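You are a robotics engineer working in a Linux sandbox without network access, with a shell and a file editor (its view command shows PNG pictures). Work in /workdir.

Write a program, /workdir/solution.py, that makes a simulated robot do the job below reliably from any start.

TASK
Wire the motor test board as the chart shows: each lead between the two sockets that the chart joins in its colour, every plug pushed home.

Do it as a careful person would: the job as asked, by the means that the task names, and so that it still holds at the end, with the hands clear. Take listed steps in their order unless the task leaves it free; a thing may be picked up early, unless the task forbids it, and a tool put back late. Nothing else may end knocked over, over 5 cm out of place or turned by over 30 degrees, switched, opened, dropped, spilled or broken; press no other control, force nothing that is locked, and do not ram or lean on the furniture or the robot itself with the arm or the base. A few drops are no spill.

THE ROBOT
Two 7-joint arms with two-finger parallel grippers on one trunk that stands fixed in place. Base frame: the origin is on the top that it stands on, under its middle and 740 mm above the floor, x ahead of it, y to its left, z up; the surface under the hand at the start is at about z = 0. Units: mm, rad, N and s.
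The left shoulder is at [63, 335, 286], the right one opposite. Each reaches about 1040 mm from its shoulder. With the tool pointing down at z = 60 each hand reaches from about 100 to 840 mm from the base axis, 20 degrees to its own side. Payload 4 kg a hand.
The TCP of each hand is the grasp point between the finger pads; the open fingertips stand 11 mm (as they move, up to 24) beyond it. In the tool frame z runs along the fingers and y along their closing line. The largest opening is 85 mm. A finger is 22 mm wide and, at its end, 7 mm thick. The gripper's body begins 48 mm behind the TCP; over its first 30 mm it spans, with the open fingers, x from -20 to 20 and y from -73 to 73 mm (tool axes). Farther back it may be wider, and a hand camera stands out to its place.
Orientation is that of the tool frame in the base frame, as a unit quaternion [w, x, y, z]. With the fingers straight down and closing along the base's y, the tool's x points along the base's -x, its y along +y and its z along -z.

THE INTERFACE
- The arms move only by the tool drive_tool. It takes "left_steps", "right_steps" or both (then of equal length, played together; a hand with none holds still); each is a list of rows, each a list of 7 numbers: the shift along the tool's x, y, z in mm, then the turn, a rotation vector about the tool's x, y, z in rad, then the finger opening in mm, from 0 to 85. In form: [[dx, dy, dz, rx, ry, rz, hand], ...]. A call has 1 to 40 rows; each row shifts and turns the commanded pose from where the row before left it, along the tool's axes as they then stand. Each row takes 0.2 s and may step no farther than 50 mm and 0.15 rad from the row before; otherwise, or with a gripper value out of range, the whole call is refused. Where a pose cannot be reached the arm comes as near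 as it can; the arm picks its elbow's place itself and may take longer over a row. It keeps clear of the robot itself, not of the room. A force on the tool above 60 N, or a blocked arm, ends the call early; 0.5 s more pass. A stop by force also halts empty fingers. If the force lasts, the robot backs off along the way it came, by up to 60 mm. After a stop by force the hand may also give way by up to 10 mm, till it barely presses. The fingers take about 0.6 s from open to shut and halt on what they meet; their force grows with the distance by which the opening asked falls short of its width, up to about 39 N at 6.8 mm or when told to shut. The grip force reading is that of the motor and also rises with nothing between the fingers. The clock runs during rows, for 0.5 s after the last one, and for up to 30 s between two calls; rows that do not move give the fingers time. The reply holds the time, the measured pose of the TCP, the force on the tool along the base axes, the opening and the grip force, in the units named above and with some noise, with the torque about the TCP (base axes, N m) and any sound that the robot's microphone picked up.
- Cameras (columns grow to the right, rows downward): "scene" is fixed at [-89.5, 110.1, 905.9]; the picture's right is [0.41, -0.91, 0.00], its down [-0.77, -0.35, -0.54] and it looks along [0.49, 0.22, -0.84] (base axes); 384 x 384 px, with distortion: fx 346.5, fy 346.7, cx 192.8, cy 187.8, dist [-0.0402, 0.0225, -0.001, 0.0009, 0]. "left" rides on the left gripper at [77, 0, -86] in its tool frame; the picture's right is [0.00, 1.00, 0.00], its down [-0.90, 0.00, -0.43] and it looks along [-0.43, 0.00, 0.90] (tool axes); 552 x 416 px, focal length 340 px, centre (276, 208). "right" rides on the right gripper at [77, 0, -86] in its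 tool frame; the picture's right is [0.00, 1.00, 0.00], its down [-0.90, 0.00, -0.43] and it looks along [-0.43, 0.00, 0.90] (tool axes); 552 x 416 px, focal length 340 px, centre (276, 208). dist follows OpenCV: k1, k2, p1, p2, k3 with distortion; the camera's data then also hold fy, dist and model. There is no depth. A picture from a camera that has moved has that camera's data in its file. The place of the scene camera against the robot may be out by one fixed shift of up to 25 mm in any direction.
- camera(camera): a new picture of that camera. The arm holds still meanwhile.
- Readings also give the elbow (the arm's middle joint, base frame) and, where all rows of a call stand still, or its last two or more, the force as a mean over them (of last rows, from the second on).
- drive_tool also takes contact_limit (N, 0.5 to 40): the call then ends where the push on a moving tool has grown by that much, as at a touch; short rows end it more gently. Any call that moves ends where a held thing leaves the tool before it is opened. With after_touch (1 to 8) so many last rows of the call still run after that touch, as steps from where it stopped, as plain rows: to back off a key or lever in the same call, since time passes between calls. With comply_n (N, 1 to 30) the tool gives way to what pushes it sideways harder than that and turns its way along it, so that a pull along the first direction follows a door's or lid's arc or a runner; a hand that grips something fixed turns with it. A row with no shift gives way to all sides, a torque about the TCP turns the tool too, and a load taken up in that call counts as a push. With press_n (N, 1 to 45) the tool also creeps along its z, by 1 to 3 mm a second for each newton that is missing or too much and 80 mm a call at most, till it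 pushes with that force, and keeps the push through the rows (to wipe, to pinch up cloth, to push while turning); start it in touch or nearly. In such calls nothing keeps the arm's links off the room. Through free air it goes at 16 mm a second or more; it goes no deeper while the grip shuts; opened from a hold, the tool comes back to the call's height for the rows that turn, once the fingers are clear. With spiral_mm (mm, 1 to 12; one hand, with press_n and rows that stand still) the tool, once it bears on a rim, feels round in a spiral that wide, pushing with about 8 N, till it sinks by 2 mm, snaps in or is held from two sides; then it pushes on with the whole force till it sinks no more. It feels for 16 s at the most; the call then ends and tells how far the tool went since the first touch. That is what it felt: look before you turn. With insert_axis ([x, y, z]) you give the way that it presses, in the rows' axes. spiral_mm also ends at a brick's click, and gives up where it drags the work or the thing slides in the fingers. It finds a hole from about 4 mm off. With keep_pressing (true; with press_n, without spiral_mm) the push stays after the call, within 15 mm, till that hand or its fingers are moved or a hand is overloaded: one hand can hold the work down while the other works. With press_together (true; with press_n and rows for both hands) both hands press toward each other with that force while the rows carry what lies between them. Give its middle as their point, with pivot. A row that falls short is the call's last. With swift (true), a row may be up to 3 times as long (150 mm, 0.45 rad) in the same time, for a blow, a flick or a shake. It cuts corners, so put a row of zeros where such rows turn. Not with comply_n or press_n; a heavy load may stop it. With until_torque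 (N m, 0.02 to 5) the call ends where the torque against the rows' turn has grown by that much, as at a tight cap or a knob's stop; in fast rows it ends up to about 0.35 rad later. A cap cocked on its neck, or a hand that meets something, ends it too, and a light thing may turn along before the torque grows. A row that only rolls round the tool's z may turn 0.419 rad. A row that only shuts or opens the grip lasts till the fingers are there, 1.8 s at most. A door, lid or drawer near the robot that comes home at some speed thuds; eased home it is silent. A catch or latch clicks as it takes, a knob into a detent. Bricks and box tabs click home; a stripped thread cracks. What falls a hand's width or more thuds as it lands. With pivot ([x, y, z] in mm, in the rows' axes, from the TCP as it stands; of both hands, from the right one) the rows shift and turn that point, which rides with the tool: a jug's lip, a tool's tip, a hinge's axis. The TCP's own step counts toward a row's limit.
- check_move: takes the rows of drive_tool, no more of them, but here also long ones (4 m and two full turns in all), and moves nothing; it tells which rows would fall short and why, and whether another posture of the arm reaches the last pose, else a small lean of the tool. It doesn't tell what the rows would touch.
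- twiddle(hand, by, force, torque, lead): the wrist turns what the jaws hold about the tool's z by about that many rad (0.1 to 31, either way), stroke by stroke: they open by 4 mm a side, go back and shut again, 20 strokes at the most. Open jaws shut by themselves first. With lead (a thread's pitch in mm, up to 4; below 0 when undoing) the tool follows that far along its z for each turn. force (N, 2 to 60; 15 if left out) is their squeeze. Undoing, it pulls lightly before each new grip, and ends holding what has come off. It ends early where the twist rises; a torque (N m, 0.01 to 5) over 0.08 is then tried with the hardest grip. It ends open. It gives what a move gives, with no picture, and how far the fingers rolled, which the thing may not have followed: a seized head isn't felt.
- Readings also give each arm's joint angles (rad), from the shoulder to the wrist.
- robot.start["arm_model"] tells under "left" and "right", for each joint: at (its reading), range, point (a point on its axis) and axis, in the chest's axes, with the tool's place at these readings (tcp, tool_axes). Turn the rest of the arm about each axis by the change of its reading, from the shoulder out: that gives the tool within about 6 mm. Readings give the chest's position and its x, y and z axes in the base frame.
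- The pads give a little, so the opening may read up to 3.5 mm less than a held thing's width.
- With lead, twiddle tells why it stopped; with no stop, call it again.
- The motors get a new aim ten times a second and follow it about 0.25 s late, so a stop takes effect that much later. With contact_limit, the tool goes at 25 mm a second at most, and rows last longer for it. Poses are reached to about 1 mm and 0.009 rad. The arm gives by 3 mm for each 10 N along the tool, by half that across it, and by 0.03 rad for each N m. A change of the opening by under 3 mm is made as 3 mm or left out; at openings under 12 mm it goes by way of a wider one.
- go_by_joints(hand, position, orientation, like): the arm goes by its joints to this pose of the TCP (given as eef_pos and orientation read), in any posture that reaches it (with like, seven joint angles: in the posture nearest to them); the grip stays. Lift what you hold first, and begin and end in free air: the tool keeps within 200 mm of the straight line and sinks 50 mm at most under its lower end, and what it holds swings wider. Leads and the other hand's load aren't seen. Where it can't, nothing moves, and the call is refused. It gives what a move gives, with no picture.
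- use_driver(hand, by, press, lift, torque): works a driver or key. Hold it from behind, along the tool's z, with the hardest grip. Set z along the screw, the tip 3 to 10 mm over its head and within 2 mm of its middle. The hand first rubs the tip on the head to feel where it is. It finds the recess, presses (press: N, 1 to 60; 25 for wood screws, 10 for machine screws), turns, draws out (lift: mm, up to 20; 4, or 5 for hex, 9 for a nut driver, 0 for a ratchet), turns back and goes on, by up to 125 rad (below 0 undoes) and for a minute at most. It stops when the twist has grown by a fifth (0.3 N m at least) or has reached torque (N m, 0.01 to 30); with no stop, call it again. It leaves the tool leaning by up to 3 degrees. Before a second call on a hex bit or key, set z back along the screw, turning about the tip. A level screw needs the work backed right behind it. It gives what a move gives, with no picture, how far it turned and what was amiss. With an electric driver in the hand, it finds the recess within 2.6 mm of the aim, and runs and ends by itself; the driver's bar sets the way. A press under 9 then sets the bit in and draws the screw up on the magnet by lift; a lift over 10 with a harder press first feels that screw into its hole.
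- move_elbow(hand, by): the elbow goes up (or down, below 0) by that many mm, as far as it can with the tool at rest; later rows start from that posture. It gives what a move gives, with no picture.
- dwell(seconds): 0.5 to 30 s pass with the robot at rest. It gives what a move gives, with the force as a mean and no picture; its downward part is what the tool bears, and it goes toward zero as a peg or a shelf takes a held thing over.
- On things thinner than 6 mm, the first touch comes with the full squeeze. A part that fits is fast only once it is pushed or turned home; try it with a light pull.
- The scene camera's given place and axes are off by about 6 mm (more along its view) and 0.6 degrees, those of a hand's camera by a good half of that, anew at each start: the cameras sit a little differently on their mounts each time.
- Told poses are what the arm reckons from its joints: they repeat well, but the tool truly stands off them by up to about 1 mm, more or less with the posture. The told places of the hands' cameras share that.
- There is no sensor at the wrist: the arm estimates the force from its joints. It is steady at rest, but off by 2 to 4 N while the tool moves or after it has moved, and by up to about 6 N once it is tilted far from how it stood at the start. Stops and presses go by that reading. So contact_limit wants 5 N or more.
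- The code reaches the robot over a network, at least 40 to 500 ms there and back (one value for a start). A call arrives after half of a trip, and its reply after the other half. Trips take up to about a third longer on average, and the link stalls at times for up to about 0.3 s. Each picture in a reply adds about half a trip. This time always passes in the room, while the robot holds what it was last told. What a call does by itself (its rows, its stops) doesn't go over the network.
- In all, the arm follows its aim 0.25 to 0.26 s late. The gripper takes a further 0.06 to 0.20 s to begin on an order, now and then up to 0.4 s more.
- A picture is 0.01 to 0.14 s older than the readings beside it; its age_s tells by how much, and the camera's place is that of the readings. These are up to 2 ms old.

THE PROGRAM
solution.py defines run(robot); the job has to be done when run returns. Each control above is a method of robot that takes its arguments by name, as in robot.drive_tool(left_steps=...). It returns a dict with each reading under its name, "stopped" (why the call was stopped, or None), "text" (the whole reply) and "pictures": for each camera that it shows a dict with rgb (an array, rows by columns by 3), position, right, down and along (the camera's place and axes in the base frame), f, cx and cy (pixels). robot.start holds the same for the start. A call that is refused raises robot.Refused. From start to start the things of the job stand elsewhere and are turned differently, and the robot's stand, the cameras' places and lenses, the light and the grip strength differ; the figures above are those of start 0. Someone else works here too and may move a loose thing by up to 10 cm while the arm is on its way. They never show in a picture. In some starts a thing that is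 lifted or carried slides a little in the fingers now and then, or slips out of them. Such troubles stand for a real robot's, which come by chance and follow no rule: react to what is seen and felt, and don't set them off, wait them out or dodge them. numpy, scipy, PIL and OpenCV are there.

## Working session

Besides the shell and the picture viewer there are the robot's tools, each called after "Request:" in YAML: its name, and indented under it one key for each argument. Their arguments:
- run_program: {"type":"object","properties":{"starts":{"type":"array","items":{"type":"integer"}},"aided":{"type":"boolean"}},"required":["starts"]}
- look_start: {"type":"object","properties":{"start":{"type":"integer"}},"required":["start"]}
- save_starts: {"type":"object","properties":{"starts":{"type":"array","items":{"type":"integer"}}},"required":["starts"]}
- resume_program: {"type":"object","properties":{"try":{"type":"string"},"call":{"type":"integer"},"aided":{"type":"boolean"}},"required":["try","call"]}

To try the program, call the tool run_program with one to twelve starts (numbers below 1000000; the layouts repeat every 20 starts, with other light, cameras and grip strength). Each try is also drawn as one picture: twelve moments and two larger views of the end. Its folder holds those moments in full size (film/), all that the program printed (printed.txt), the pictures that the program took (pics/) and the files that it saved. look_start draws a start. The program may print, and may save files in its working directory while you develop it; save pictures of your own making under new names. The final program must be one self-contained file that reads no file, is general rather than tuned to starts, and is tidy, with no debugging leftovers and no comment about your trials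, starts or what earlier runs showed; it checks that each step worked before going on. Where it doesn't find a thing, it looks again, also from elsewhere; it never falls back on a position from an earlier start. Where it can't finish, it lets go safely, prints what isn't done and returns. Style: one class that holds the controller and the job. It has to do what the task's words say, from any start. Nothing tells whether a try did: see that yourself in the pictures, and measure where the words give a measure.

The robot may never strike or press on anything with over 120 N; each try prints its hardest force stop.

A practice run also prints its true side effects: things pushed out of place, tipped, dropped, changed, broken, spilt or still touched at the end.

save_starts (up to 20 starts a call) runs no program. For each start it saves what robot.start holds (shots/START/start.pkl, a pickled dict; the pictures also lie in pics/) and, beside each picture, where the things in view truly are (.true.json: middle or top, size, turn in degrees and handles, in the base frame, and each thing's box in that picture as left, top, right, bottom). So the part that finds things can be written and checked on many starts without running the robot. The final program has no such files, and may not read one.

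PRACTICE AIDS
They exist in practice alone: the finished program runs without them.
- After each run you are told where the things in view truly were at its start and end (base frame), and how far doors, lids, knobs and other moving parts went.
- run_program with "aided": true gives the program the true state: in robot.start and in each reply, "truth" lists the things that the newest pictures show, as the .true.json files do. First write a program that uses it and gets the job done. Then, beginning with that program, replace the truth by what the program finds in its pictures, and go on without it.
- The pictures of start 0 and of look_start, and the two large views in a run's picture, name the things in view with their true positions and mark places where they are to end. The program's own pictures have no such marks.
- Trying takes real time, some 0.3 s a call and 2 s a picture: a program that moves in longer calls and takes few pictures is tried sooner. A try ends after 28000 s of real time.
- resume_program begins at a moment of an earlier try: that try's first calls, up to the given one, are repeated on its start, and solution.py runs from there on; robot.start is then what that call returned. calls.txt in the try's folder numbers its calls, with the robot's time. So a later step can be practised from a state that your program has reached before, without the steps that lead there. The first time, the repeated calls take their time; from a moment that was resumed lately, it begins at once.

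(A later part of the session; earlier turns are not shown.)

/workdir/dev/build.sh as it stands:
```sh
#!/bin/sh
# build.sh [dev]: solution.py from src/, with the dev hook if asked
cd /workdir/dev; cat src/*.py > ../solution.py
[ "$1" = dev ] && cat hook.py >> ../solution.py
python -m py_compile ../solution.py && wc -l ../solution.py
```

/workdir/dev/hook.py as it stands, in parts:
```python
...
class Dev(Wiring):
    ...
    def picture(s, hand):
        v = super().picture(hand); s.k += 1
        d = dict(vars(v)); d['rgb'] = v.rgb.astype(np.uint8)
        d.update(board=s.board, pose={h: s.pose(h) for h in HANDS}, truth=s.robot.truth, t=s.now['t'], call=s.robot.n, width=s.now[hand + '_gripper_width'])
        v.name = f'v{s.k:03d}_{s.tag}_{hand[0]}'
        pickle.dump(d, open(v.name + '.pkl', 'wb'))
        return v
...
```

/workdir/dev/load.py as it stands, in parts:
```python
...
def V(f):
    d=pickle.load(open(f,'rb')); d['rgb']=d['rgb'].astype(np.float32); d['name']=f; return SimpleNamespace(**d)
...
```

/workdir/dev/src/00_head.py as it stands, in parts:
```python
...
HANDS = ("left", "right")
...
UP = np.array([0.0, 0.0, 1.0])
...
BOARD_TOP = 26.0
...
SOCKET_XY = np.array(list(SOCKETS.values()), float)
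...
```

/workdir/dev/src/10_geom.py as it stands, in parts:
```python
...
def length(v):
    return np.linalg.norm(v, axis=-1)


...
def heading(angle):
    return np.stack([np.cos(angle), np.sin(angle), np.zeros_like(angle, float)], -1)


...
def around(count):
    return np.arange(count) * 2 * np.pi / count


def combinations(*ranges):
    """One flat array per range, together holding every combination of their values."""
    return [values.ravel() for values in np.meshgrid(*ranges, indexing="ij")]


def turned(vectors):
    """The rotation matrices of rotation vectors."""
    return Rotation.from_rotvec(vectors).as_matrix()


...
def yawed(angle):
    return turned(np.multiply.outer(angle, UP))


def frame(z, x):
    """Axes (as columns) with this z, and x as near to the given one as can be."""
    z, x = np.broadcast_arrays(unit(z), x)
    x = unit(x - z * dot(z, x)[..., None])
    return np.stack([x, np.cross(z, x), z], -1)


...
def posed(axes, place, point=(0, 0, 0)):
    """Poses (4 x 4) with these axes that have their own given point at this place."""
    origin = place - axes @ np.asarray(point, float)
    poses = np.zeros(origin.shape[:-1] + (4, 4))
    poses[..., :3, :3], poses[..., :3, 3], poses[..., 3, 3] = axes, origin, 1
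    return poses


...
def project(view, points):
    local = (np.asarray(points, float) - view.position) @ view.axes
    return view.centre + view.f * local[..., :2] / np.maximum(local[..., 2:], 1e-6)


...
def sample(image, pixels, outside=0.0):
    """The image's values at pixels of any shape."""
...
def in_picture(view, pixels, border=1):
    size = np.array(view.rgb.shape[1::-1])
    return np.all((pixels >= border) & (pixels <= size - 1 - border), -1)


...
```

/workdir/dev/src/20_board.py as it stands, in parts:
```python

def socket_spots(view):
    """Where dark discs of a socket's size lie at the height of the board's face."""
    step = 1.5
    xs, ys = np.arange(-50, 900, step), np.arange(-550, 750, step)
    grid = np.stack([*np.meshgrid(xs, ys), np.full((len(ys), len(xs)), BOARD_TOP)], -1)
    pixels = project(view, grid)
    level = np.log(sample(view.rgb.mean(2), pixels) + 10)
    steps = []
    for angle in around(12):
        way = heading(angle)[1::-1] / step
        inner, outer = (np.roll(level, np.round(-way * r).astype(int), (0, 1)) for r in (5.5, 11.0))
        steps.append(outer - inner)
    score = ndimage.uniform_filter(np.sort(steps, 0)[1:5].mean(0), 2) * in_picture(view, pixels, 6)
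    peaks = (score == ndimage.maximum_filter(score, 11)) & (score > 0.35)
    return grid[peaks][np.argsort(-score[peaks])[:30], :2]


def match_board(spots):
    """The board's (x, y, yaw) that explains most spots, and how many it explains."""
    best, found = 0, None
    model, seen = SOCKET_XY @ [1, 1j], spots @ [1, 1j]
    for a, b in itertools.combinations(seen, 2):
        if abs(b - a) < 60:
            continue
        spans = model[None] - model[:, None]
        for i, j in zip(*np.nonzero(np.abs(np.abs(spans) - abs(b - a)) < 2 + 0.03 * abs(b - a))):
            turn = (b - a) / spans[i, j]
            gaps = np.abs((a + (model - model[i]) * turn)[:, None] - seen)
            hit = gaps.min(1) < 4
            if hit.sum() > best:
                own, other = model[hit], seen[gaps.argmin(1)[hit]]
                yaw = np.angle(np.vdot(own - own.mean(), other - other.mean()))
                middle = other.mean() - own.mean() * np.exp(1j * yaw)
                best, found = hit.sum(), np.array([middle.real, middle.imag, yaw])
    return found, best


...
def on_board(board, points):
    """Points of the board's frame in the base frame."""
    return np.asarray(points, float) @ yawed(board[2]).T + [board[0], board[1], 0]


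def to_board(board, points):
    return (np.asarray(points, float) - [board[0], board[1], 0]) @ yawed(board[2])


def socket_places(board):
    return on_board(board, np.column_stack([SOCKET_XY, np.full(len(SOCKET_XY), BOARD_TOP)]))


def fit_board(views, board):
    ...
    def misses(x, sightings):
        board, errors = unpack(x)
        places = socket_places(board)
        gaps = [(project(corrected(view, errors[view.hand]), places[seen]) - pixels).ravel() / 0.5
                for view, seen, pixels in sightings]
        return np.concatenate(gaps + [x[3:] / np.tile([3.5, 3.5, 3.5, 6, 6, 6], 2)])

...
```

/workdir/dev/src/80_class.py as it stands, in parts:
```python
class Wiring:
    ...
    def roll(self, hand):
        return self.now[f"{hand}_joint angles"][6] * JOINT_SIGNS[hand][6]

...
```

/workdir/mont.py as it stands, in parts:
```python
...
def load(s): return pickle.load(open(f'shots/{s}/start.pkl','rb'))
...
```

```bash
cd /workdir; cut -c1-200 runs/*_start4/log.txt | grep -v camera; cat > dev/mo.py <<'E'
import sys,cv2,numpy as np,pickle,os
# montage: out cols scale files...
out=sys.argv[1]; cols=int(sys.argv[2]); sc=float(sys.argv[3]); ims=[]
for f in sys.argv[4:]:
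    if f.endswith('.pkl'):
        d=pickle.load(open(f,'rb')); im=(d['rgb'] if 'rgb' in d else list(d['pictures'].values())[0]['rgb'])[:,:,::-1]
    else: im=cv2.imread(f)
    im=cv2.resize(im,(int(552*sc),int(416*sc)),interpolation=cv2.INTER_CUBIC if sc>=1 else cv2.INTER_AREA).copy()
    cv2.putText(im,f.split('start')[-1][:-4],(4,14),0,.5,(0,255,255),1); ims.append(im)
while len(ims)%cols: ims.append(np.zeros_like(ims[0]))
cv2.imwrite(out,np.vstack([np.hstack(ims[i:i+cols]) for i in range(0,len(ims),cols)]))
E
python dev/mo.py view/a.png 4 0.7 runs/*_start4/v*.pkl
```

```text
1 t=2.8 w=2 drive_tool drive<travel<look<<genexpr> {'right_steps': 10} | r [ 364.7 -108.8  346. ] F[ 1.4 -1.3  0. ] w85.2 q[ 1.3  0.4  0.8  1.4 -0.1  1.7 -2.3]
3 t=8.6 w=5 drive_tool drive<travel<rest<look {'right_steps': 19} | r [ 144.5 -643.4  353.6] F[ 0.6 -0.5 -0.7] w85.2 q[ 0.1  0.   1.5  1.7 -0.   1.4  0.1]
4 t=10.9 w=6 drive_tool drive<travel<look<find_board {'left_steps': 7} | l [362.3 -96.2 210.9] F[-0.9  0.5  3.2] w85.2 q[ 0.6  0.7 -0.4  1.2  0.   1.4  2.1]
6 t=14.2 w=8 drive_tool drive<travel<look<find_board {'left_steps': 11} | l [308.4 -54.4 211.9] F[-0.3 -1.6  1.7] w85.2 q[ 0.8  0.3 -0.1  1.9 -0.2  0.7  0.7]
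8 t=16.5 w=10 drive_tool drive<travel<look<find_board {'left_steps': 6} | l [276.2 -74.2 210.8] F[-0.1 -1.3  1.9] w85.2 q[ 1.6  0.3  0.6  1.9 -0.   0.7 -0.4]
10 t=20.0 w=12 drive_tool drive<travel<look<find_board {'left_steps': 11} | l [ 285.2 -142.1  212. ] F[ 0.  -1.9  1.1] w85.2 q[ 1.7  0.8  0.9  1.2 -0.3  1.5 -1.8]
11 t=23.2 w=13 go_by_joints settle<travel<look<find_board {'hand': 'left'} | l [ 285.9 -141.4  211.6] F[ 1.3 -1.2  0. ] w85.2 q[ 1.3  0.7  0.   1.2  0.2  1.4 -2.2]
13 t=29.5 w=17 drive_tool drive<travel<rest<look {'left_steps': 26} | l [372.  417.6 353.8] F[ 1.2 -0.5  2.8] w85.2 q[ 0.1  0.   0.3  1.7 -0.   1.4  0. ]
14 t=36.5 w=20 drive_tool drive<travel<look<find_board {'right_steps': 27} | r [ 354.5 -133.2  211.2] F[ 1.4 -1.3 -1.6] w85.2 q[ 0.7  0.3  0.4  1.9 -0.4  1.2  2.4]
16 t=39.4 w=22 drive_tool drive<travel<look<find_board {'right_steps': 9} | r [ 326.8 -118.5  217. ] F[ 0.3  0.  -1.3] w85.2 q[ 1.1  0.2  0.6  2.  -0.3  1.   1. ]
18 t=42.3 w=24 drive_tool drive<travel<look<find_board {'right_steps': 6} | r [267.5 -88.5 211.8] F[ 0.7 -0.5 -1.3] w85.2 q[ 2.1  0.1  1.   2.2  0.2  0.8 -0.6]
20 t=45.6 w=26 drive_tool drive<travel<look<find_board {'right_steps': 11} | r [290.3 -61.7 210.6] F[0.5 0.8 0.2] w85.2 q[ 1.9  0.6  1.3  1.9 -0.3  1.2 -1.6]
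21 t=49.7 w=29 go_by_joints settle<travel<look<find_board {'hand': 'right'} | r [290.5 -62.  211.5] F[-0.8 -1.4  0.6] w85.2 q[ 1.1  0.3  0.   1.8  0.3  1.1 -2.2]
23 t=56.1 w=34 drive_tool drive<travel<rest<look {'right_steps': 20} | r [ 148.1 -643.2  357. ] F[ 1.   0.2 -0.5] w85.2 q[-0.4  0.   1.   1.7 -0.   1.4  0. ]
24 t=61.2 w=36 drive_tool drive<travel<look<work {'left_steps': 18} | l [382.4 -54.7 334.9] F[-0.8  0.   2.2] w85.2 q[ 0.9  0.1 -0.4  2.   1.1  0.7  0.1]
26 t=62.8 w=38 drive_tool drive<travel<look<work {'left_steps': 2} | l [409.4 -72.9 309.8] F[ 1.1 -0.3  2.5] w85.2 q[ 0.9  0.3 -0.3  1.9  1.2  0.8  0.1]
28 t=66.3 w=40 drive_tool drive<travel<look<work {'left_steps': 8} | l [ 282.9 -290.5  316.1] F[ 1.5 -1.7  1.6] w85.2 q[ 1.   0.7 -0.5  0.9  0.3  1.3  0.1]
30 t=73.7 w=44 drive_tool drive<travel<rest<look {'left_steps': 31} | l [371.5 417.8 353.4] F[ 1.7 -0.6  1.7] w85.2 q[-0.3  0.   0.   1.7  0.   1.4  0. ]
31 t=76.8 w=46 drive_tool drive<travel<look<work {'right_steps': 11} | r [ 402.8 -346.2  315.4] F[ 1.6 -0.5  0.1] w85.2 q[ 0.2 -0.1  0.3  2.  -0.   1.   0.2]
33 t=80.9 w=49 drive_tool drive<travel<rest<look {'right_steps': 11} | r [ 146.1 -642.9  356.2] F[1.3 0.1 0.1] w85.2 q[-0.4  0.   0.9  1.7 -0.   1.4  0. ]
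34 t=83.3 w=50 drive_tool drive<travel<look<work {'left_steps': 8} | l [254.  189.7 315.7] F[2.4 0.5 1.1] w85.2 q[ 0.1 -0.4 -0.3  2.2 -0.2  1.1  0.4]
35 t=85.6 w=51 go_by_joints settle<travel<look<work {'hand': 'left'} | l [255.1 190.5 315.3] F[-0.2 -0.8  2.5] w85.2 q[ 0.6 -0.4  0.   2.2 -0.   1.1  0. ]
37 t=87.8 w=53 drive_tool drive<travel<look<work {'left_steps': 4} | l [407.2 172.7 315. ] F[ 0.9 -1.6  1.3] w85.2 q[ 0.5 -0.   0.   1.9  0.1  1.  -0.3]
```

View /workdir/view/a.png

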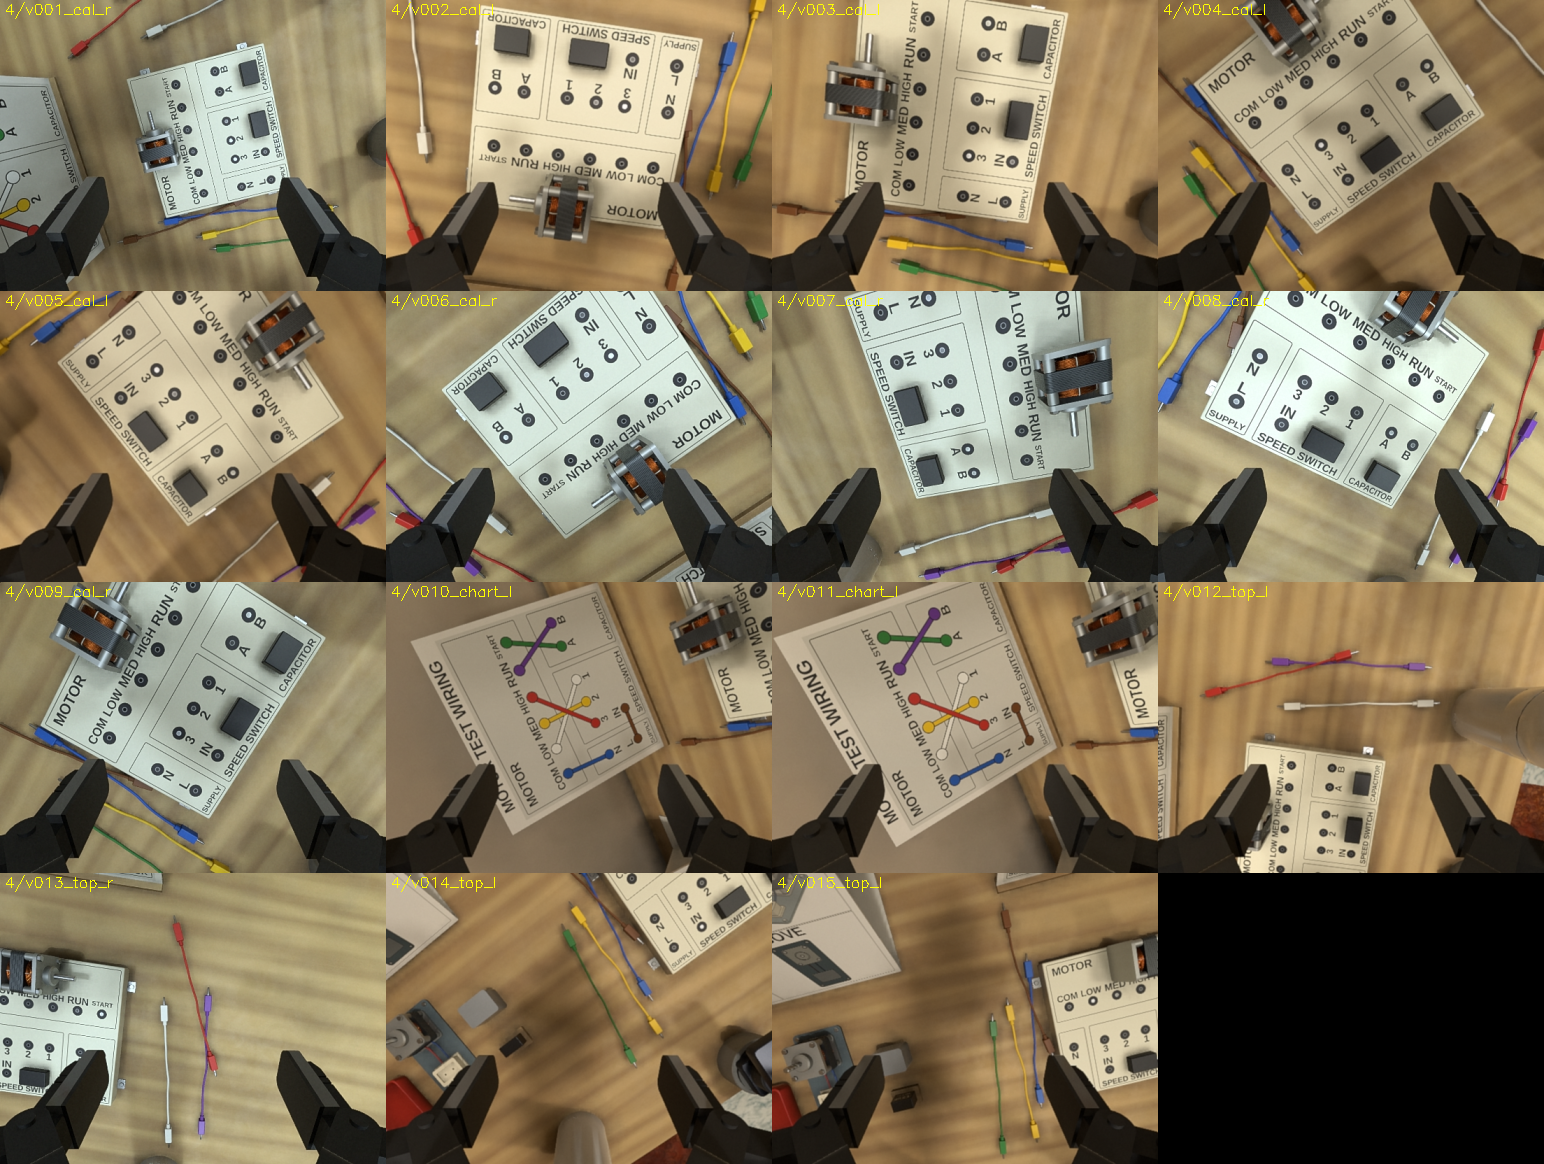

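Request:
run_program:
  starts: [0,2,7,12,15,16,19,25,33]
  aided: true

```text
start 0: the program ran to its end; ended at 80 s after 36 calls; force stops 0; side effects: none; picture: runs/010_start0/film.png
truly, at the start (base frame, mm): blue lead middle [548.0, 418.0, 3.0]; blue plug middle [474.0, 512.0, 6.0], turned 39.0 degrees; blue plug middle [624.0, 327.0, 6.0], turned 41.0 degrees; brown lead middle [714.0, 374.0, 3.0]; brown plug middle [610.0, 433.0, 6.0], turned 61.0 degrees; brown plug middle [818.0, 316.0, 6.0], turned 61.0 degrees; white lead middle [358.0, 128.0, 3.0]; white plug middle [268.0, 205.0, 6.0], turned 50.0 degrees; white plug middle [449.0, 51.0, 6.0], turned 50.0 degrees; yellow lead middle [618.0, 318.0, 3.0]; yellow plug middle [563.0, 423.0, 6.0], turned 29.0 degrees; yellow plug middle [677.0, 215.0, 6.0], turned 30.0 degrees; red lead middle [369.0, 11.0, 3.0]; red plug middle [301.0, 109.0, 6.0], turned 35.0 degrees; red plug middle [438.0, -86.0, 6.0], turned 35.0 degrees; green lead middle [641.0, 504.0, 3.0]
truly, at the end (base frame, mm): blue lead middle [548.0, 418.0, 3.0]; blue plug middle [474.0, 512.0, 6.0], turned 39.0 degrees; blue plug middle [624.0, 327.0, 6.0], turned 41.0 degrees; brown lead middle [714.0, 374.0, 3.0]; brown plug middle [610.0, 433.0, 6.0], turned 61.0 degrees; brown plug middle [818.0, 316.0, 6.0], turned 61.0 degrees; white lead middle [358.0, 128.0, 3.0]; white plug middle [268.0, 205.0, 6.0], turned 50.0 degrees; white plug middle [449.0, 51.0, 6.0], turned 50.0 degrees; yellow lead middle [618.0, 318.0, 3.0]; yellow plug middle [563.0, 423.0, 6.0], turned 29.0 degrees; yellow plug middle [677.0, 215.0, 6.0], turned 30.0 degrees; red lead middle [369.0, 11.0, 3.0]; red plug middle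 [301.0, 109.0, 6.0], turned 35.0 degrees; red plug middle [438.0, -86.0, 6.0], turned 35.0 degrees; green lead middle [641.0, 504.0, 3.0]
board [446.9 260.1 -44.9] {'left': array([-1. ,  0.7,  6.4, -2.3, -4. ,  7.3]), 'right': array([-1.6, -1.4,  0.2, -0.4,  4.3, -0.8])}
end t 79.5 wall 49 calls 36

start 2: the program ran to its end; ended at 87 s after 36 calls; force stops 0; side effects: none; picture: runs/010_start2/film.png
truly, at the start (base frame, mm): blue lead middle [450.0, 289.0, 3.0]; blue plug middle [363.0, 371.0, 6.0], turned 47.0 degrees; blue plug middle [537.0, 209.0, 6.0], turned 47.0 degrees; brown lead middle [455.0, 382.0, 3.0]; brown plug middle [351.0, 440.0, 6.0], turned 61.0 degrees; brown plug middle [559.0, 325.0, 6.0], turned 61.0 degrees; white lead middle [175.0, 99.0, 3.0]; white plug middle [129.0, 208.0, 6.0], turned 18.0 degrees; white plug middle [235.0, -3.0, 6.0], turned 32.0 degrees; yellow lead middle [557.0, 240.0, 3.0]; yellow plug middle [464.0, 314.0, 6.0], turned 52.0 degrees; yellow plug middle [651.0, 168.0, 6.0], turned 52.0 degrees; red lead middle [159.0, 38.0, 3.0]; red plug middle [78.0, 125.0, 6.0], turned 41.0 degrees; red plug middle [244.0, -46.0, 6.0], turned 46.0 degrees; green lead middle [577.0, 352.0, 3.0]
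truly, at the end (base frame, mm): blue lead middle [450.0, 289.0, 3.0]; blue plug middle [363.0, 371.0, 6.0], turned 47.0 degrees; blue plug middle [537.0, 209.0, 6.0], turned 47.0 degrees; brown lead middle [455.0, 382.0, 3.0]; brown plug middle [351.0, 440.0, 6.0], turned 61.0 degrees; brown plug middle [559.0, 325.0, 6.0], turned 61.0 degrees; white lead middle [175.0, 99.0, 3.0]; white plug middle [129.0, 208.0, 6.0], turned 18.0 degrees; white plug middle [235.0, -3.0, 6.0], turned 32.0 degrees; yellow lead middle [557.0, 240.0, 3.0]; yellow plug middle [464.0, 314.0, 6.0], turned 52.0 degrees; yellow plug middle [651.0, 168.0, 6.0], turned 52.0 degrees; red lead middle [159.0, 38.0, 3.0]; red plug middle [78.0, 125.0, 6.0], turned 41.0 degrees; red plug middle [244.0, -46.0, 6.0], turned 46.0 degrees; green lead middle [577.0, 352.0, 3.0]
board [340.3 154.1 -44.8] {'left': array([ -2. ,  -7.9,   0.8, -19.4,   1.1,  -1.3]), 'right': array([ 0.6, -2.5,  0.9, -2.1,  2. , -1.4])}
end t 86.2 wall 55 calls 36

start 7: the program ran to its end; ended at 83 s after 37 calls; force stops 0; side effects: none; picture: runs/010_start7/film.png
truly, at the start (base frame, mm): blue lead middle [241.0, 151.0, 3.0]; blue plug middle [358.0, 174.0, 6.0], turned 100.0 degrees; brown lead middle [451.0, 239.0, 3.0]; brown plug middle [333.0, 254.0, 6.0], turned 83.0 degrees; brown plug middle [569.0, 224.0, 6.0], turned 83.0 degrees; white lead middle [458.0, -171.0, 3.0]; white plug middle [344.0, -138.0, 6.0], turned 82.0 degrees; white plug middle [569.0, -212.0, 6.0], turned 73.0 degrees; yellow lead middle [300.0, 243.0, 3.0]; yellow plug middle [418.0, 226.0, 6.0], turned 81.0 degrees; red lead middle [427.0, -163.0, 5.0]; red plug middle [321.0, -216.0, 6.0], turned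 116.0 degrees; red plug middle [533.0, -109.0, 6.0], turned 116.0 degrees; green lead middle [439.0, 321.0, 3.0]; green plug middle [324.0, 350.0, 6.0], turned 76.0 degrees; green plug middle [555.0, 293.0, 6.0], turned 76.0 degrees
truly, at the end (base frame, mm): blue lead middle [241.0, 151.0, 3.0]; blue plug middle [358.0, 174.0, 6.0], turned 100.0 degrees; brown lead middle [451.0, 239.0, 3.0]; brown plug middle [333.0, 254.0, 6.0], turned 83.0 degrees; brown plug middle [569.0, 224.0, 6.0], turned 83.0 degrees; white lead middle [458.0, -171.0, 3.0]; yellow lead middle [300.0, 243.0, 3.0]; yellow plug middle [182.0, 263.0, 6.0], turned 81.0 degrees; yellow plug middle [418.0, 226.0, 6.0], turned 81.0 degrees; red lead middle [427.0, -163.0, 5.0]; green lead middle [439.0, 321.0, 3.0]; green plug middle [324.0, 350.0, 6.0], turned 76.0 degrees; green plug middle [555.0, 293.0, 6.0], turned 76.0 degrees; purple lead middle [241.0, -288.0, 3.0]; purple plug middle [129.0, -246.0, 6.0], turned 70.0 degrees; purple plug middle [353.0, -329.0, 6.0], turned 70.0 degrees
board [332.2  -0.2  -0.2] {'left': array([-3. , -2.1,  2.3,  3.4,  1.7,  0.9]), 'right': array([ 0.2,  2.3,  6.3,  8.9, -1.6,  3.5])}
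end t 82.8 wall 53 calls 37

start 12: the program ran to its end; ended at 67 s after 34 calls; force stops 0; side effects: none; picture: runs/010_start12/film.png
truly, at the start (base frame, mm): blue lead middle [566.0, 396.0, 3.0]; blue plug middle [480.0, 478.0, 6.0], turned 47.0 degrees; blue plug middle [653.0, 315.0, 6.0], turned 47.0 degrees; brown lead middle [667.0, 476.0, 5.0]; brown plug middle [557.0, 519.0, 6.0], turned 69.0 degrees; brown plug middle [774.0, 424.0, 6.0], turned 58.0 degrees; white lead middle [301.0, 185.0, 3.0]; white plug middle [225.0, 277.0, 6.0], turned 37.0 degrees; white plug middle [378.0, 95.0, 6.0], turned 37.0 degrees; yellow lead middle [627.0, 308.0, 3.0]; yellow plug middle [529.0, 375.0, 6.0], turned 56.0 degrees; yellow plug middle [726.0, 242.0, 6.0], turned 56.0 degrees; red lead middle [366.0, 102.0, 6.0]; red plug middle [305.0, 205.0, 6.0], turned 29.0 degrees; red plug middle [433.0, 5.0, 6.0], turned 37.0 degrees; green lead middle [673.0, 462.0, 3.0]
truly, at the end (base frame, mm): blue lead middle [566.0, 396.0, 3.0]; blue plug middle [480.0, 478.0, 6.0], turned 47.0 degrees; blue plug middle [653.0, 315.0, 6.0], turned 47.0 degrees; brown lead middle [667.0, 476.0, 5.0]; brown plug middle [557.0, 519.0, 6.0], turned 69.0 degrees; brown plug middle [774.0, 424.0, 6.0], turned 58.0 degrees; white lead middle [301.0, 185.0, 3.0]; white plug middle [225.0, 277.0, 6.0], turned 37.0 degrees; white plug middle [378.0, 95.0, 6.0], turned 37.0 degrees; yellow lead middle [627.0, 308.0, 3.0]; yellow plug middle [529.0, 375.0, 6.0], turned 56.0 degrees; yellow plug middle [726.0, 242.0, 6.0], turned 56.0 degrees; red lead middle [366.0, 102.0, 6.0]; red plug middle [433.0, 5.0, 6.0], turned 37.0 degrees; green lead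 middle [673.0, 462.0, 3.0]; green plug middle [598.0, 553.0, 6.0], turned 48.0 degrees
board [446.6 260.9 -45.1] {'left': array([-2.1, -0.1,  1.2, -1. ,  1.6,  0.8]), 'right': array([ 0. ,  1.2,  7.1, -4.4, -6. ,  2.7])}
end t 67.0 wall 44 calls 34

start 15: the program ran to its end; ended at 65 s after 35 calls; force stops 0; side effects: none; picture: runs/010_start15/film.png
truly, at the start (base frame, mm): blue lead middle [434.0, 284.0, 3.0]; blue plug middle [342.0, 359.0, 6.0], turned 51.0 degrees; blue plug middle [527.0, 210.0, 6.0], turned 51.0 degrees; brown lead middle [507.0, 352.0, 3.0]; brown plug middle [424.0, 437.0, 6.0], turned 45.0 degrees; brown plug middle [591.0, 268.0, 6.0], turned 45.0 degrees; white lead middle [230.0, 64.0, 17.0]; white plug middle [148.0, 146.0, 6.0], turned 37.0 degrees; white plug middle [332.0, 9.0, 36.0], turned 69.0 degrees; yellow lead middle [526.0, 268.0, 3.0]; yellow plug middle [434.0, 344.0, 6.0], turned 51.0 degrees; yellow plug middle [618.0, 194.0, 6.0], turned 51.0 degrees; red lead middle [254.0, -28.0, 3.0]; red plug middle [161.0, 47.0, 6.0], turned 51.0 degrees; red plug middle [348.0, -100.0, 6.0], turned 52.0 degrees; green lead middle [583.0, 347.0, 3.0]
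truly, at the end (base frame, mm): blue lead middle [434.0, 284.0, 3.0]; blue plug middle [342.0, 359.0, 6.0], turned 51.0 degrees; blue plug middle [527.0, 210.0, 6.0], turned 51.0 degrees; brown lead middle [507.0, 352.0, 3.0]; brown plug middle [424.0, 437.0, 6.0], turned 45.0 degrees; brown plug middle [591.0, 268.0, 6.0], turned 45.0 degrees; white lead middle [230.0, 64.0, 17.0]; white plug middle [148.0, 146.0, 6.0], turned 37.0 degrees; white plug middle [332.0, 9.0, 36.0], turned 69.0 degrees; yellow lead middle [526.0, 268.0, 3.0]; yellow plug middle [434.0, 344.0, 6.0], turned 51.0 degrees; yellow plug middle [618.0, 194.0, 6.0], turned 51.0 degrees; red lead middle [254.0, -28.0, 3.0]; red plug middle [161.0, 47.0, 6.0], turned 51.0 degrees; red plug middle [348.0, -100.0, 6.0], turned 52.0 degrees; green lead middle [583.0, 347.0, 3.0]
board [341.5 154.1 -44.8] {'left': array([-0.4, -4.3,  8.6, -3.7,  1.4,  5. ]), 'right': array([ 0.9, -0.3,  0.3, -1.3,  4.9, -2.8])}
end t 64.5 wall 44 calls 35

start 16: the program ran to its end; ended at 79 s after 36 calls; force stops 0; side effects: none; picture: runs/010_start16/film.png
truly, at the start (base frame, mm): blue lead middle [231.0, 124.0, 3.0]; blue plug middle [112.0, 125.0, 6.0], turned 90.0 degrees; blue plug middle [350.0, 124.0, 6.0], turned 90.0 degrees; brown lead middle [367.0, 199.0, 3.0]; brown plug middle [248.0, 196.0, 6.0], turned 91.0 degrees; brown plug middle [486.0, 202.0, 6.0], turned 91.0 degrees; white lead middle [380.0, -197.0, 3.0]; white plug middle [261.0, -189.0, 6.0], turned 86.0 degrees; white plug middle [498.0, -205.0, 6.0], turned 86.0 degrees; yellow lead middle [253.0, 163.0, 3.0]; yellow plug middle [134.0, 165.0, 6.0], turned 89.0 degrees; yellow plug middle [372.0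, 162.0, 6.0], turned 89.0 degrees; red lead middle [421.0, -265.0, 3.0]; red plug middle [303.0, -246.0, 6.0], turned 81.0 degrees; red plug middle [538.0, -282.0, 6.0], turned 81.0 degrees; green lead middle [234.0, 218.0, 3.0]
truly, at the end (base frame, mm): blue lead middle [231.0, 124.0, 3.0]; blue plug middle [112.0, 125.0, 6.0], turned 90.0 degrees; blue plug middle [350.0, 124.0, 6.0], turned 90.0 degrees; brown lead middle [367.0, 199.0, 3.0]; brown plug middle [248.0, 196.0, 6.0], turned 91.0 degrees; brown plug middle [486.0, 202.0, 6.0], turned 91.0 degrees; white lead middle [380.0, -197.0, 3.0]; white plug middle [261.0, -189.0, 6.0], turned 86.0 degrees; white plug middle [498.0, -205.0, 6.0], turned 86.0 degrees; yellow lead middle [253.0, 163.0, 3.0]; yellow plug middle [134.0, 165.0, 6.0], turned 89.0 degrees; yellow plug middle [372.0, 162.0, 6.0], turned 89.0 degrees; red lead middle [421.0, -265.0, 3.0]; red plug middle [303.0, -246.0, 6.0], turned 81.0 degrees; red plug middle [538.0, -282.0, 6.0], turned 81.0 degrees; green lead middle [234.0, 218.0, 3.0]
board [281.7 -50.5  -0. ] {'left': array([ 0.2,  0.1,  2.6, -0.6,  5.2, -0.4]), 'right': array([ 4.2,  0.4, -0.4,  0.7, -2.2, -1.6])}
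end t 79.0 wall 51 calls 36

start 19: the program ran to its end; ended at 78 s after 32 calls; force stops 0; side effects: none; picture: runs/010_start19/film.png
truly, at the start (base frame, mm): blue lead middle [651.0, 354.0, 3.0]; blue plug middle [556.0, 427.0, 6.0], turned 53.0 degrees; blue plug middle [746.0, 283.0, 6.0], turned 53.0 degrees; brown lead middle [742.0, 412.0, 3.0]; brown plug middle [649.0, 487.0, 6.0], turned 52.0 degrees; brown plug middle [835.0, 339.0, 6.0], turned 52.0 degrees; white lead middle [439.0, 84.0, 3.0]; white plug middle [358.0, 171.0, 6.0], turned 43.0 degrees; white plug middle [520.0, -4.0, 6.0], turned 43.0 degrees; yellow lead middle [654.0, 438.0, 3.0]; yellow plug middle [577.0, 529.0, 6.0], turned 41.0 degrees; yellow plug middle [733.0, 349.0, 6.0], turned 41.0 degrees; red lead middle [375.0, 100.0, 3.0]; red plug middle [296.0, 189.0, 6.0], turned 42.0 degrees; red plug middle [454.0, 11.0, 6.0], turned 42.0 degrees; green lead middle [642.0, 545.0, 3.0]
truly, at the end (base frame, mm): blue lead middle [651.0, 354.0, 3.0]; blue plug middle [556.0, 427.0, 6.0], turned 53.0 degrees; blue plug middle [746.0, 283.0, 6.0], turned 53.0 degrees; brown lead middle [742.0, 412.0, 3.0]; brown plug middle [649.0, 487.0, 6.0], turned 52.0 degrees; brown plug middle [835.0, 339.0, 6.0], turned 52.0 degrees; white lead middle [439.0, 84.0, 3.0]; white plug middle [358.0, 171.0, 6.0], turned 43.0 degrees; white plug middle [520.0, -4.0, 6.0], turned 43.0 degrees; yellow lead middle [654.0, 438.0, 3.0]; yellow plug middle [577.0, 529.0, 6.0], turned 41.0 degrees; yellow plug middle [733.0, 349.0, 6.0], turned 41.0 degrees; red lead middle [375.0, 100.0, 3.0]; red plug middle [296.0, 189.0, 6.0], turned 42.0 degrees; red plug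 middle [454.0, 11.0, 6.0], turned 42.0 degrees; green lead middle [642.0, 545.0, 3.0]
board [483.  295.4 -45. ] {'left': array([-2.4, -0.2,  5.8, -0.4, -6. ,  1.2]), 'right': array([-1.2, -1.7,  4. , -0.4,  0.5,  3.4])}
end t 76.8 wall 49 calls 32

start 25: the program ran to its end; ended at 87 s after 38 calls; force stops 0; side effects: none; picture: runs/010_start25/film.png
truly, at the start (base frame, mm): blue lead middle [261.0, 157.0, 3.0]; blue plug middle [146.0, 129.0, 6.0], turned 109.0 degrees; blue plug middle [379.0, 174.0, 6.0], turned 97.0 degrees; brown lead middle [344.0, 264.0, 3.0]; brown plug middle [225.0, 260.0, 6.0], turned 92.0 degrees; brown plug middle [463.0, 269.0, 6.0], turned 92.0 degrees; white lead middle [298.0, -181.0, 3.0]; white plug middle [180.0, -170.0, 6.0], turned 84.0 degrees; white plug middle [417.0, -182.0, 6.0], turned 92.0 degrees; yellow lead middle [304.0, 209.0, 3.0]; yellow plug middle [185.0, 202.0, 6.0], turned 94.0 degrees; yellow plug middle [423.0, 218.0, 6.0], turned 94.0 degrees; red lead middle [421.0, -197.0, 3.0]; red plug middle [302.0, -194.0, 6.0], turned 89.0 degrees; red plug middle [540.0, -200.0, 6.0], turned 89.0 degrees; green lead middle [434.0, 292.0, 3.0]
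truly, at the end (base frame, mm): blue lead middle [261.0, 157.0, 3.0]; blue plug middle [146.0, 129.0, 6.0], turned 109.0 degrees; blue plug middle [379.0, 174.0, 6.0], turned 97.0 degrees; brown lead middle [344.0, 264.0, 3.0]; brown plug middle [225.0, 260.0, 6.0], turned 92.0 degrees; brown plug middle [463.0, 269.0, 6.0], turned 92.0 degrees; white lead middle [298.0, -181.0, 3.0]; white plug middle [180.0, -170.0, 6.0], turned 84.0 degrees; white plug middle [417.0, -182.0, 6.0], turned 92.0 degrees; yellow lead middle [304.0, 209.0, 3.0]; yellow plug middle [185.0, 202.0, 6.0], turned 94.0 degrees; yellow plug middle [423.0, 218.0, 6.0], turned 94.0 degrees; red lead middle [421.0, -197.0, 3.0]; green lead middle [434.0, 292.0, 3.0]; green plug middle [318.0, 318.0, 6.0], turned 78.0 degrees; green plug middle [550.0, 267.0, 6.0], turned 78.0 degrees
board [331.6   0.    0.3] {'left': array([-3.2,  0.1, -0.6,  1. ,  3.7,  3.6]), 'right': array([0.9, 2.9, 5.9, 2.9, 2. , 0.1])}
end t 86.3 wall 53 calls 38

start 33: the program ran to its end; ended at 74 s after 32 calls; force stops 0; side effects: none; picture: runs/010_start33/film.png
truly, at the start (base frame, mm): blue lead middle [281.0, 54.0, 3.0]; blue plug middle [162.0, 41.0, 6.0], turned 96.0 degrees; blue plug middle [399.0, 68.0, 6.0], turned 96.0 degrees; brown lead middle [476.0, 158.0, 3.0]; brown plug middle [359.0, 139.0, 6.0], turned 99.0 degrees; brown plug middle [593.0, 179.0, 6.0], turned 99.0 degrees; white lead middle [370.0, -273.0, 3.0]; white plug middle [252.0, -265.0, 6.0], turned 86.0 degrees; white plug middle [489.0, -281.0, 6.0], turned 86.0 degrees; yellow lead middle [373.0, 112.0, 3.0]; yellow plug middle [255.0, 126.0, 6.0], turned 83.0 degrees; yellow plug middle [491.0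, 99.0, 6.0], turned 83.0 degrees; red lead middle [468.0, -331.0, 5.0]; red plug middle [353.0, -302.0, 6.0], turned 82.0 degrees; red plug middle [583.0, -364.0, 6.0], turned 77.0 degrees; green lead middle [409.0, 179.0, 3.0]
truly, at the end (base frame, mm): blue lead middle [281.0, 54.0, 3.0]; blue plug middle [162.0, 41.0, 6.0], turned 96.0 degrees; blue plug middle [399.0, 68.0, 6.0], turned 96.0 degrees; brown lead middle [476.0, 158.0, 3.0]; brown plug middle [359.0, 139.0, 6.0], turned 99.0 degrees; brown plug middle [593.0, 179.0, 6.0], turned 99.0 degrees; white lead middle [370.0, -273.0, 3.0]; white plug middle [252.0, -265.0, 6.0], turned 86.0 degrees; white plug middle [489.0, -281.0, 6.0], turned 86.0 degrees; yellow lead middle [373.0, 112.0, 3.0]; yellow plug middle [255.0, 126.0, 6.0], turned 83.0 degrees; yellow plug middle [491.0, 99.0, 6.0], turned 83.0 degrees; red lead middle [468.0, -331.0, 5.0]; red plug middle [353.0, -302.0, 6.0], turned 82.0 degrees; red plug middle [583.0, -364.0, 6.0], turned 77.0 degrees; green lead middle [409.0, 179.0, 3.0]
board [ 331.2 -100.2   -0.3] {'left': array([-0.1, -2. ,  4.3,  1.8, -5.7, -2.6]), 'right': array([ 6.2, -1. ,  4. , -3.8,  0.6,  1.3])}
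end t 72.8 wall 47 calls 32
```

```bash
cd /workdir; grep -h "STOP\|REFUSED\|TXT" runs/010*/log.txt | cut -c1-300 | head; python dev/mo.py view/a.png 4 0.7 runs/010*/v*chart*.pkl
```

```text
(no output)
```

View /workdir/view/a.png

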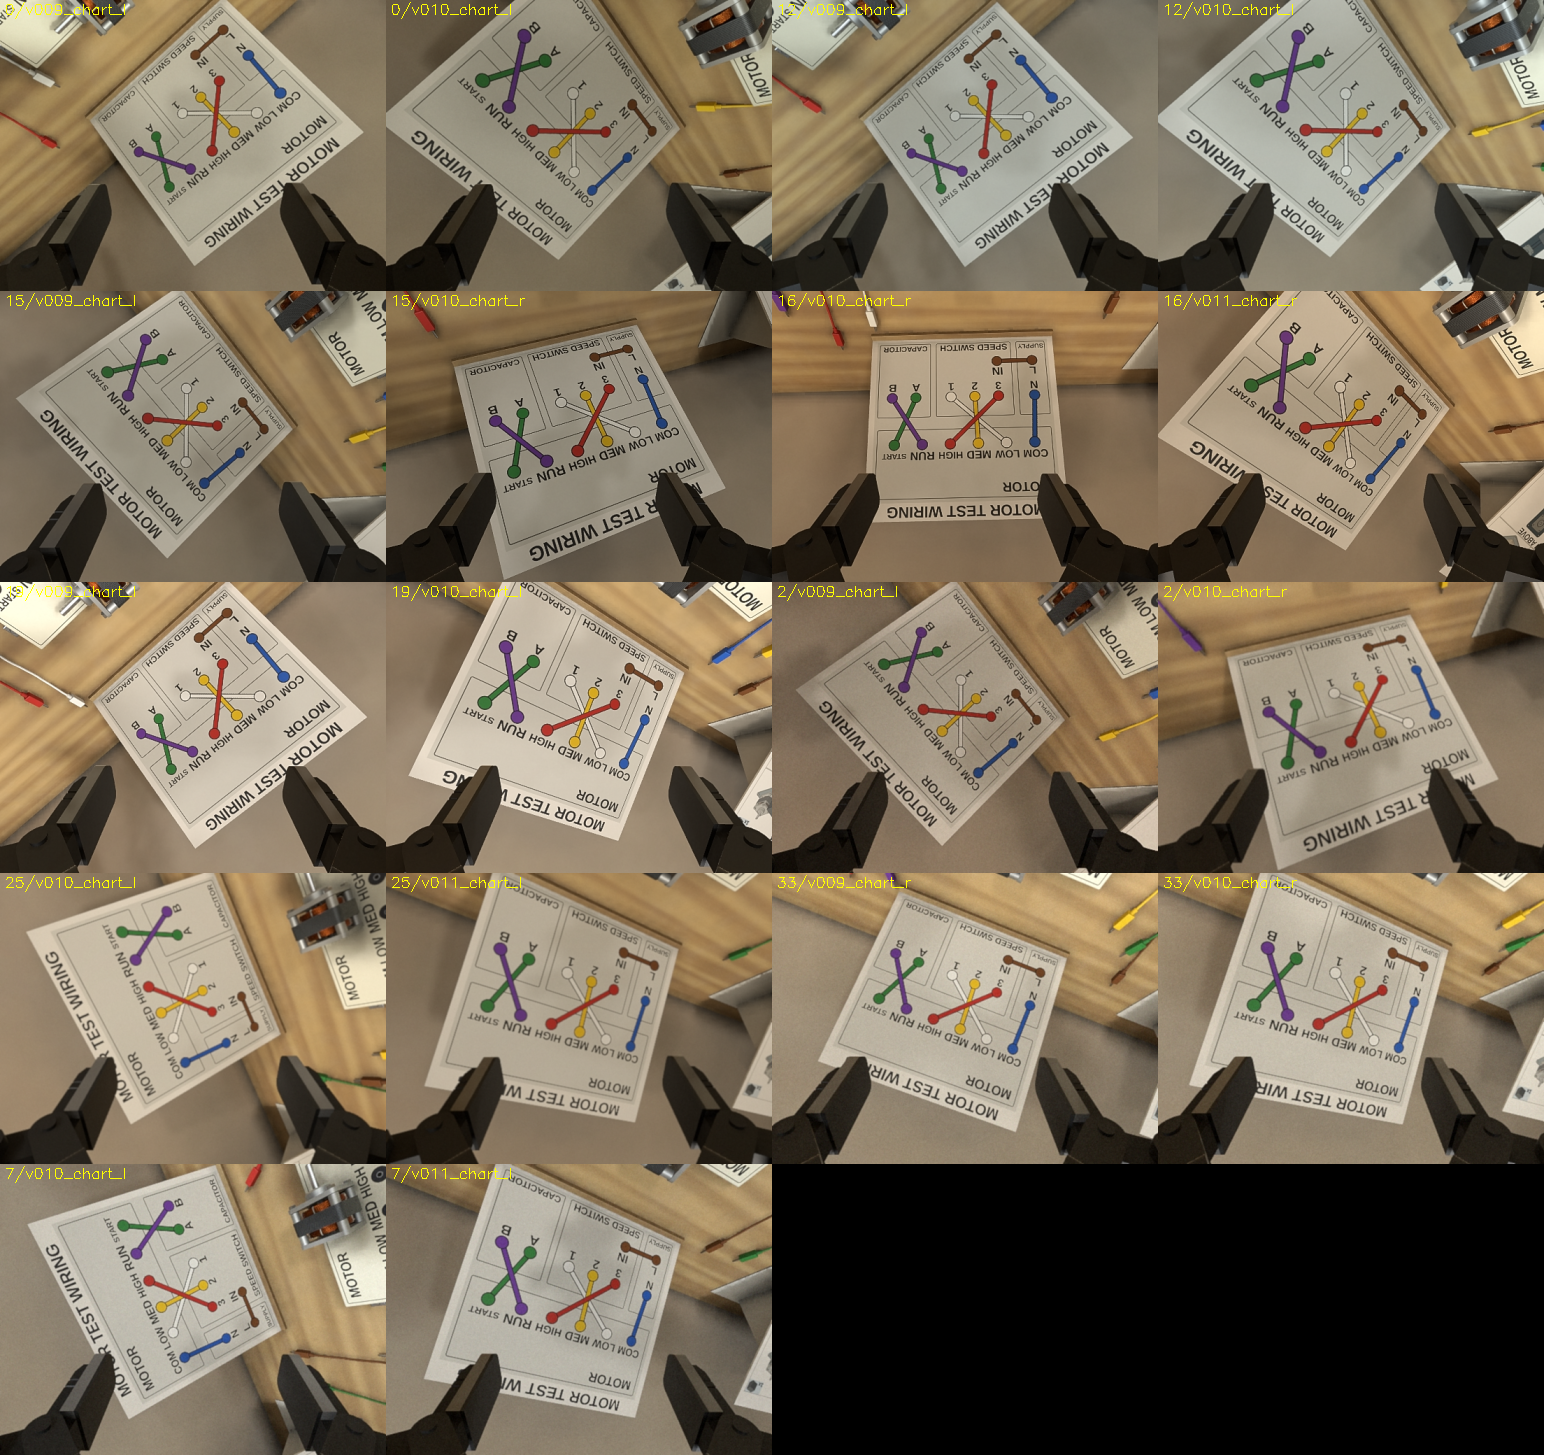

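```bash
cd /workdir/dev; python - <<'E'
s=open('src/20_board.py').read()
a=s.index('def socket_spots'); b=s.index('def match_board')
s=s[:a]+'''def dark_spots(view, plane, low, high):
    """Where dark discs of a socket's size lie in a plane (a pose), between two of its corners."""
    step = 1.5
    flat = np.stack(np.meshgrid(*(np.arange(a, b, step) for a, b in zip(low, high))), -1)
    pixels = project(view, flat @ plane[:3, :2].T + plane[:3, 3])
    level = np.log(sample(view.rgb.min(2), pixels) + 10)
    steps = []
    for way in heading(around(12))[:, 1::-1] / step:
        inner, outer = (np.roll(level, np.round(-way * r).astype(int), (0, 1)) for r in (5.5, 11.0))
        steps.append(outer - inner)
    score = ndimage.uniform_filter(np.sort(steps, 0)[2:6].mean(0), 2) * in_picture(view, pixels, 6)
    peaks = (score == ndimage.maximum_filter(score, 11)) & (score > 0.35)
    return flat[peaks][np.argsort(-score[peaks])[:30]]


def socket_spots(view):
    return dark_spots(view, posed(np.eye(3), UP * BOARD_TOP), (-50, -550), (900, 750))


'''+s[b:]
s=s.replace("np.tile([3.5, 3.5, 3.5, 6, 6, 6], 2)","np.tile([5, 5, 5, 9, 9, 9], 2)")
s+='''

def board_white(views, board):
    """The colour of the board's bare face in these views, scaled to a green of 1."""
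    x, y = combinations(np.arange(-110, 20, 6), np.arange(-120, 121, 6))
    face = on_board(board, np.column_stack([x, y, np.full(len(x), BOARD_TOP)]))
    colours = np.concatenate([sample(view.rgb, project(view, face)) for view in views])
    colours = colours[colours[:, 1] > 0.7 * np.percentile(colours[:, 1], 70)]
    if np.mean(colours.max(1) < 245) > 0.1:
        colours = colours[colours.max(1) < 245]
    return np.median(colours / colours[:, 1:2], 0)


def chart_dots(view, board):
    """The colour of each socket's dot on the chart, as a share of the paper's; None if not seen."""
    for distance, lean in itertools.product((300, 280, 320, 260, 340), (0.35, 0.2, 0.5)):
        rise = yawed(board[2]) @ [np.sin(lean), 0, np.cos(lean)]
        plane = posed(frame(np.cross(rise, heading(board[2] + np.pi / 2)), rise), on_board(board, [distance, 0, 130]))
        spots = dark_spots(view, plane, (-150, -230), (150, 230))
        layout, count = match_board(spots)
        if count < 10 or abs(layout[2]) > 0.3:
            continue
        gaps = length(socket_places(layout)[:, None, :2] - spots)
        seen = gaps.min(1) < 6
        pixels = project(view, spots[gaps.argmin(1)[seen]] @ plane[:3, :2].T + plane[:3, 3])
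        warp = cv2.findHomography(SOCKET_XY[seen], pixels)[0]
        rings = SOCKET_XY[:, None, None] + np.multiply.outer([3.0, 13.0], heading(around(16))[:, :2])
        pixels = cv2.perspectiveTransform(rings.reshape(1, -1, 2), warp).reshape(rings.shape)
        if in_picture(view, pixels).all():
            colours = sample(view.rgb, pixels)
            return np.median(colours[:, 0], 1) / np.percentile(colours[:, 1], 65, 1), warp
    return None
'''
open('src/20_board.py','w').write(s)
E
cat > t_chart.py <<'E'
from load import *
D=[];C={}
for d in sorted(glob.glob('../runs/0[01][09]_start*')):
    st=pickle.load(open(d+'/state.pkl','rb')); b=st['board']; vs=[V(f) for f in sorted(glob.glob(d+'/v*.pkl'))]
    W={h:board_white([v for v in vs if 'cal' in v.name and v.hand==h][-4:],b) for h in HANDS}
    o=[]
    for v in vs:
        if 'chart' in v.name:
            r=chart_dots(v,b)
            if r is None: o.append(None); continue
            D.append(r[0]); px=cv2.perspectiveTransform(SOCKET_XY[None],r[1])[0]
            K=np.array([[v.f,0,v.centre[0]],[0,v.f,v.centre[1]],[0,0,1]]); _,rv,tv=cv2.solvePnP(np.c_[SOCKET_XY,np.zeros(14)],px,K,None)
            c=to_board(b,v.position+v.axes@tv[:,0]); R=yawed(-b[2])@v.axes@turned(rv[:,0]); o.append(np.r_[c,np.degrees(np.arcsin(R[0,0])),np.degrees(np.arcsin(R[0,1]))].round())
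        if 'top' in v.name and v.truth:
            for t in v.truth:
                if t['name'].endswith('plug') and 'box' in t:
                    p=project(v,np.array(t['centre'])+[0,0,4]); 
                    if in_picture(v,p,5) and p[1]<260: C.setdefault(t['name'],[]).append(sample(cv2.blur(v.rgb,(3,3)),p[None])[0]/W[v.hand])
            for k,p in (('wood',[-60,-340,0]),('wood',[0,350,0]),('wood',[150,-340,0]),('board',[5,85,26]),('board',[5,-85,26])):
                p=project(v,on_board(b,p))
                if in_picture(v,p,5) and p[1]<260: C.setdefault(k,[]).append(sample(cv2.blur(v.rgb,(3,3)),p[None])[0]/W[v.hand])
    print(d[-8:],W['left'],W['right'],*o)
D=np.array(D); print(np.c_[np.median(D,0),D.std(0)][[0,1,2,3,4,5,12]])
for k,c in C.items():
    c=np.array(c); ch=c/c.sum(1,keepdims=True); print(k,len(c),np.median(c,0).round(),np.median(ch,0),np.percentile(ch,5,0),np.percentile(ch,95,0))
E
python t_chart.py
```

```text
9_start4 [1.07 1.   0.83] [0.93 1.   0.95] None None
0_start0 [1.01 1.   0.87] [1.06 1.   0.85] None None
_start12 [0.98 1.   0.91] [1.02 1.   0.92] None None
_start15 [1.03 1.   0.88] [1.04 1.   0.87] None [281.  -2. 174.  21.  -7.]
_start16 [1.11 1.   0.83] [1.09 1.   0.82] None None
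_start19 [1.05 1.   0.88] [1.03 1.   0.87] None None
0_start2 [1.07 1.   0.86] [1.06 1.   0.86] None None
_start25 [1.06 1.   0.85] [1.04 1.   0.86] None None
_start33 [1.01 1.   0.91] [1.03 1.   0.88] None None
0_start7 [1.01 1.   0.91] [1.02 1.   0.92] None None
[[1.   1.   1.   0.   0.   0.  ]
 [1.11 1.12 1.14 0.   0.   0.  ]
 [1.04 0.87 0.16 0.   0.   0.  ]
 [0.8  0.24 0.2  0.   0.   0.  ]
 [1.   1.   1.   0.   0.   0.  ]
 [1.   1.   0.99 0.   0.   0.  ]
 [0.54 0.36 0.23 0.   0.   0.  ]]
wood 49 [163. 140. 111.] [0.39 0.34 0.27] [0.39 0.33 0.26] [0.4  0.34 0.28]
board 25 [212. 212. 214.] [0.33 0.33 0.33] [0.33 0.33 0.33] [0.34 0.34 0.34]
```

```bash
cd /workdir/dev; sed -i "s/truth=s.robot.truth/truth=s.now.get('truth')/" hook.py; ./build.sh dev; cat > t2.py <<'E'
from load import *
ims=[]
for f in sorted(glob.glob('../runs/010*/v*chart*'))[:8:2]:
    v=V(f); board=v.board; lean=.35
    rise = yawed(board[2]) @ [np.sin(lean), 0, np.cos(lean)]
    plane = posed(frame(np.cross(rise, heading(board[2] + np.pi / 2)), rise), on_board(board, [300, 0, 130]))
    sp=dark_spots(v,plane,(-150,-230),(150,230)); print(len(sp),match_board(sp))
    flat=np.stack(np.meshgrid(np.arange(-150,150.),np.arange(-230,230.)),-1)
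    im=sample(v.rgb,project(v,flat@plane[:3,:2].T+plane[:3,3])).astype(np.uint8)[:,:,::-1].copy()
    for p in sp: cv2.circle(im,(int(p[0]+150),int(p[1]+230)),3,(0,255,0),-1)
    ims.append(im)
cv2.imwrite('../view/a.png',np.hstack(ims))
E
python t2.py
```

```text
667 ../solution.py
16 (array([-52.38,  42.99,  -0.04]), np.int64(3))
13 (array([-51.54,  81.11,   0.  ]), np.int64(4))
17 (array([23.55, 25.42,  0.72]), np.int64(4))
17 (array([-49.26,  78.61,  -0.01]), np.int64(3))
```

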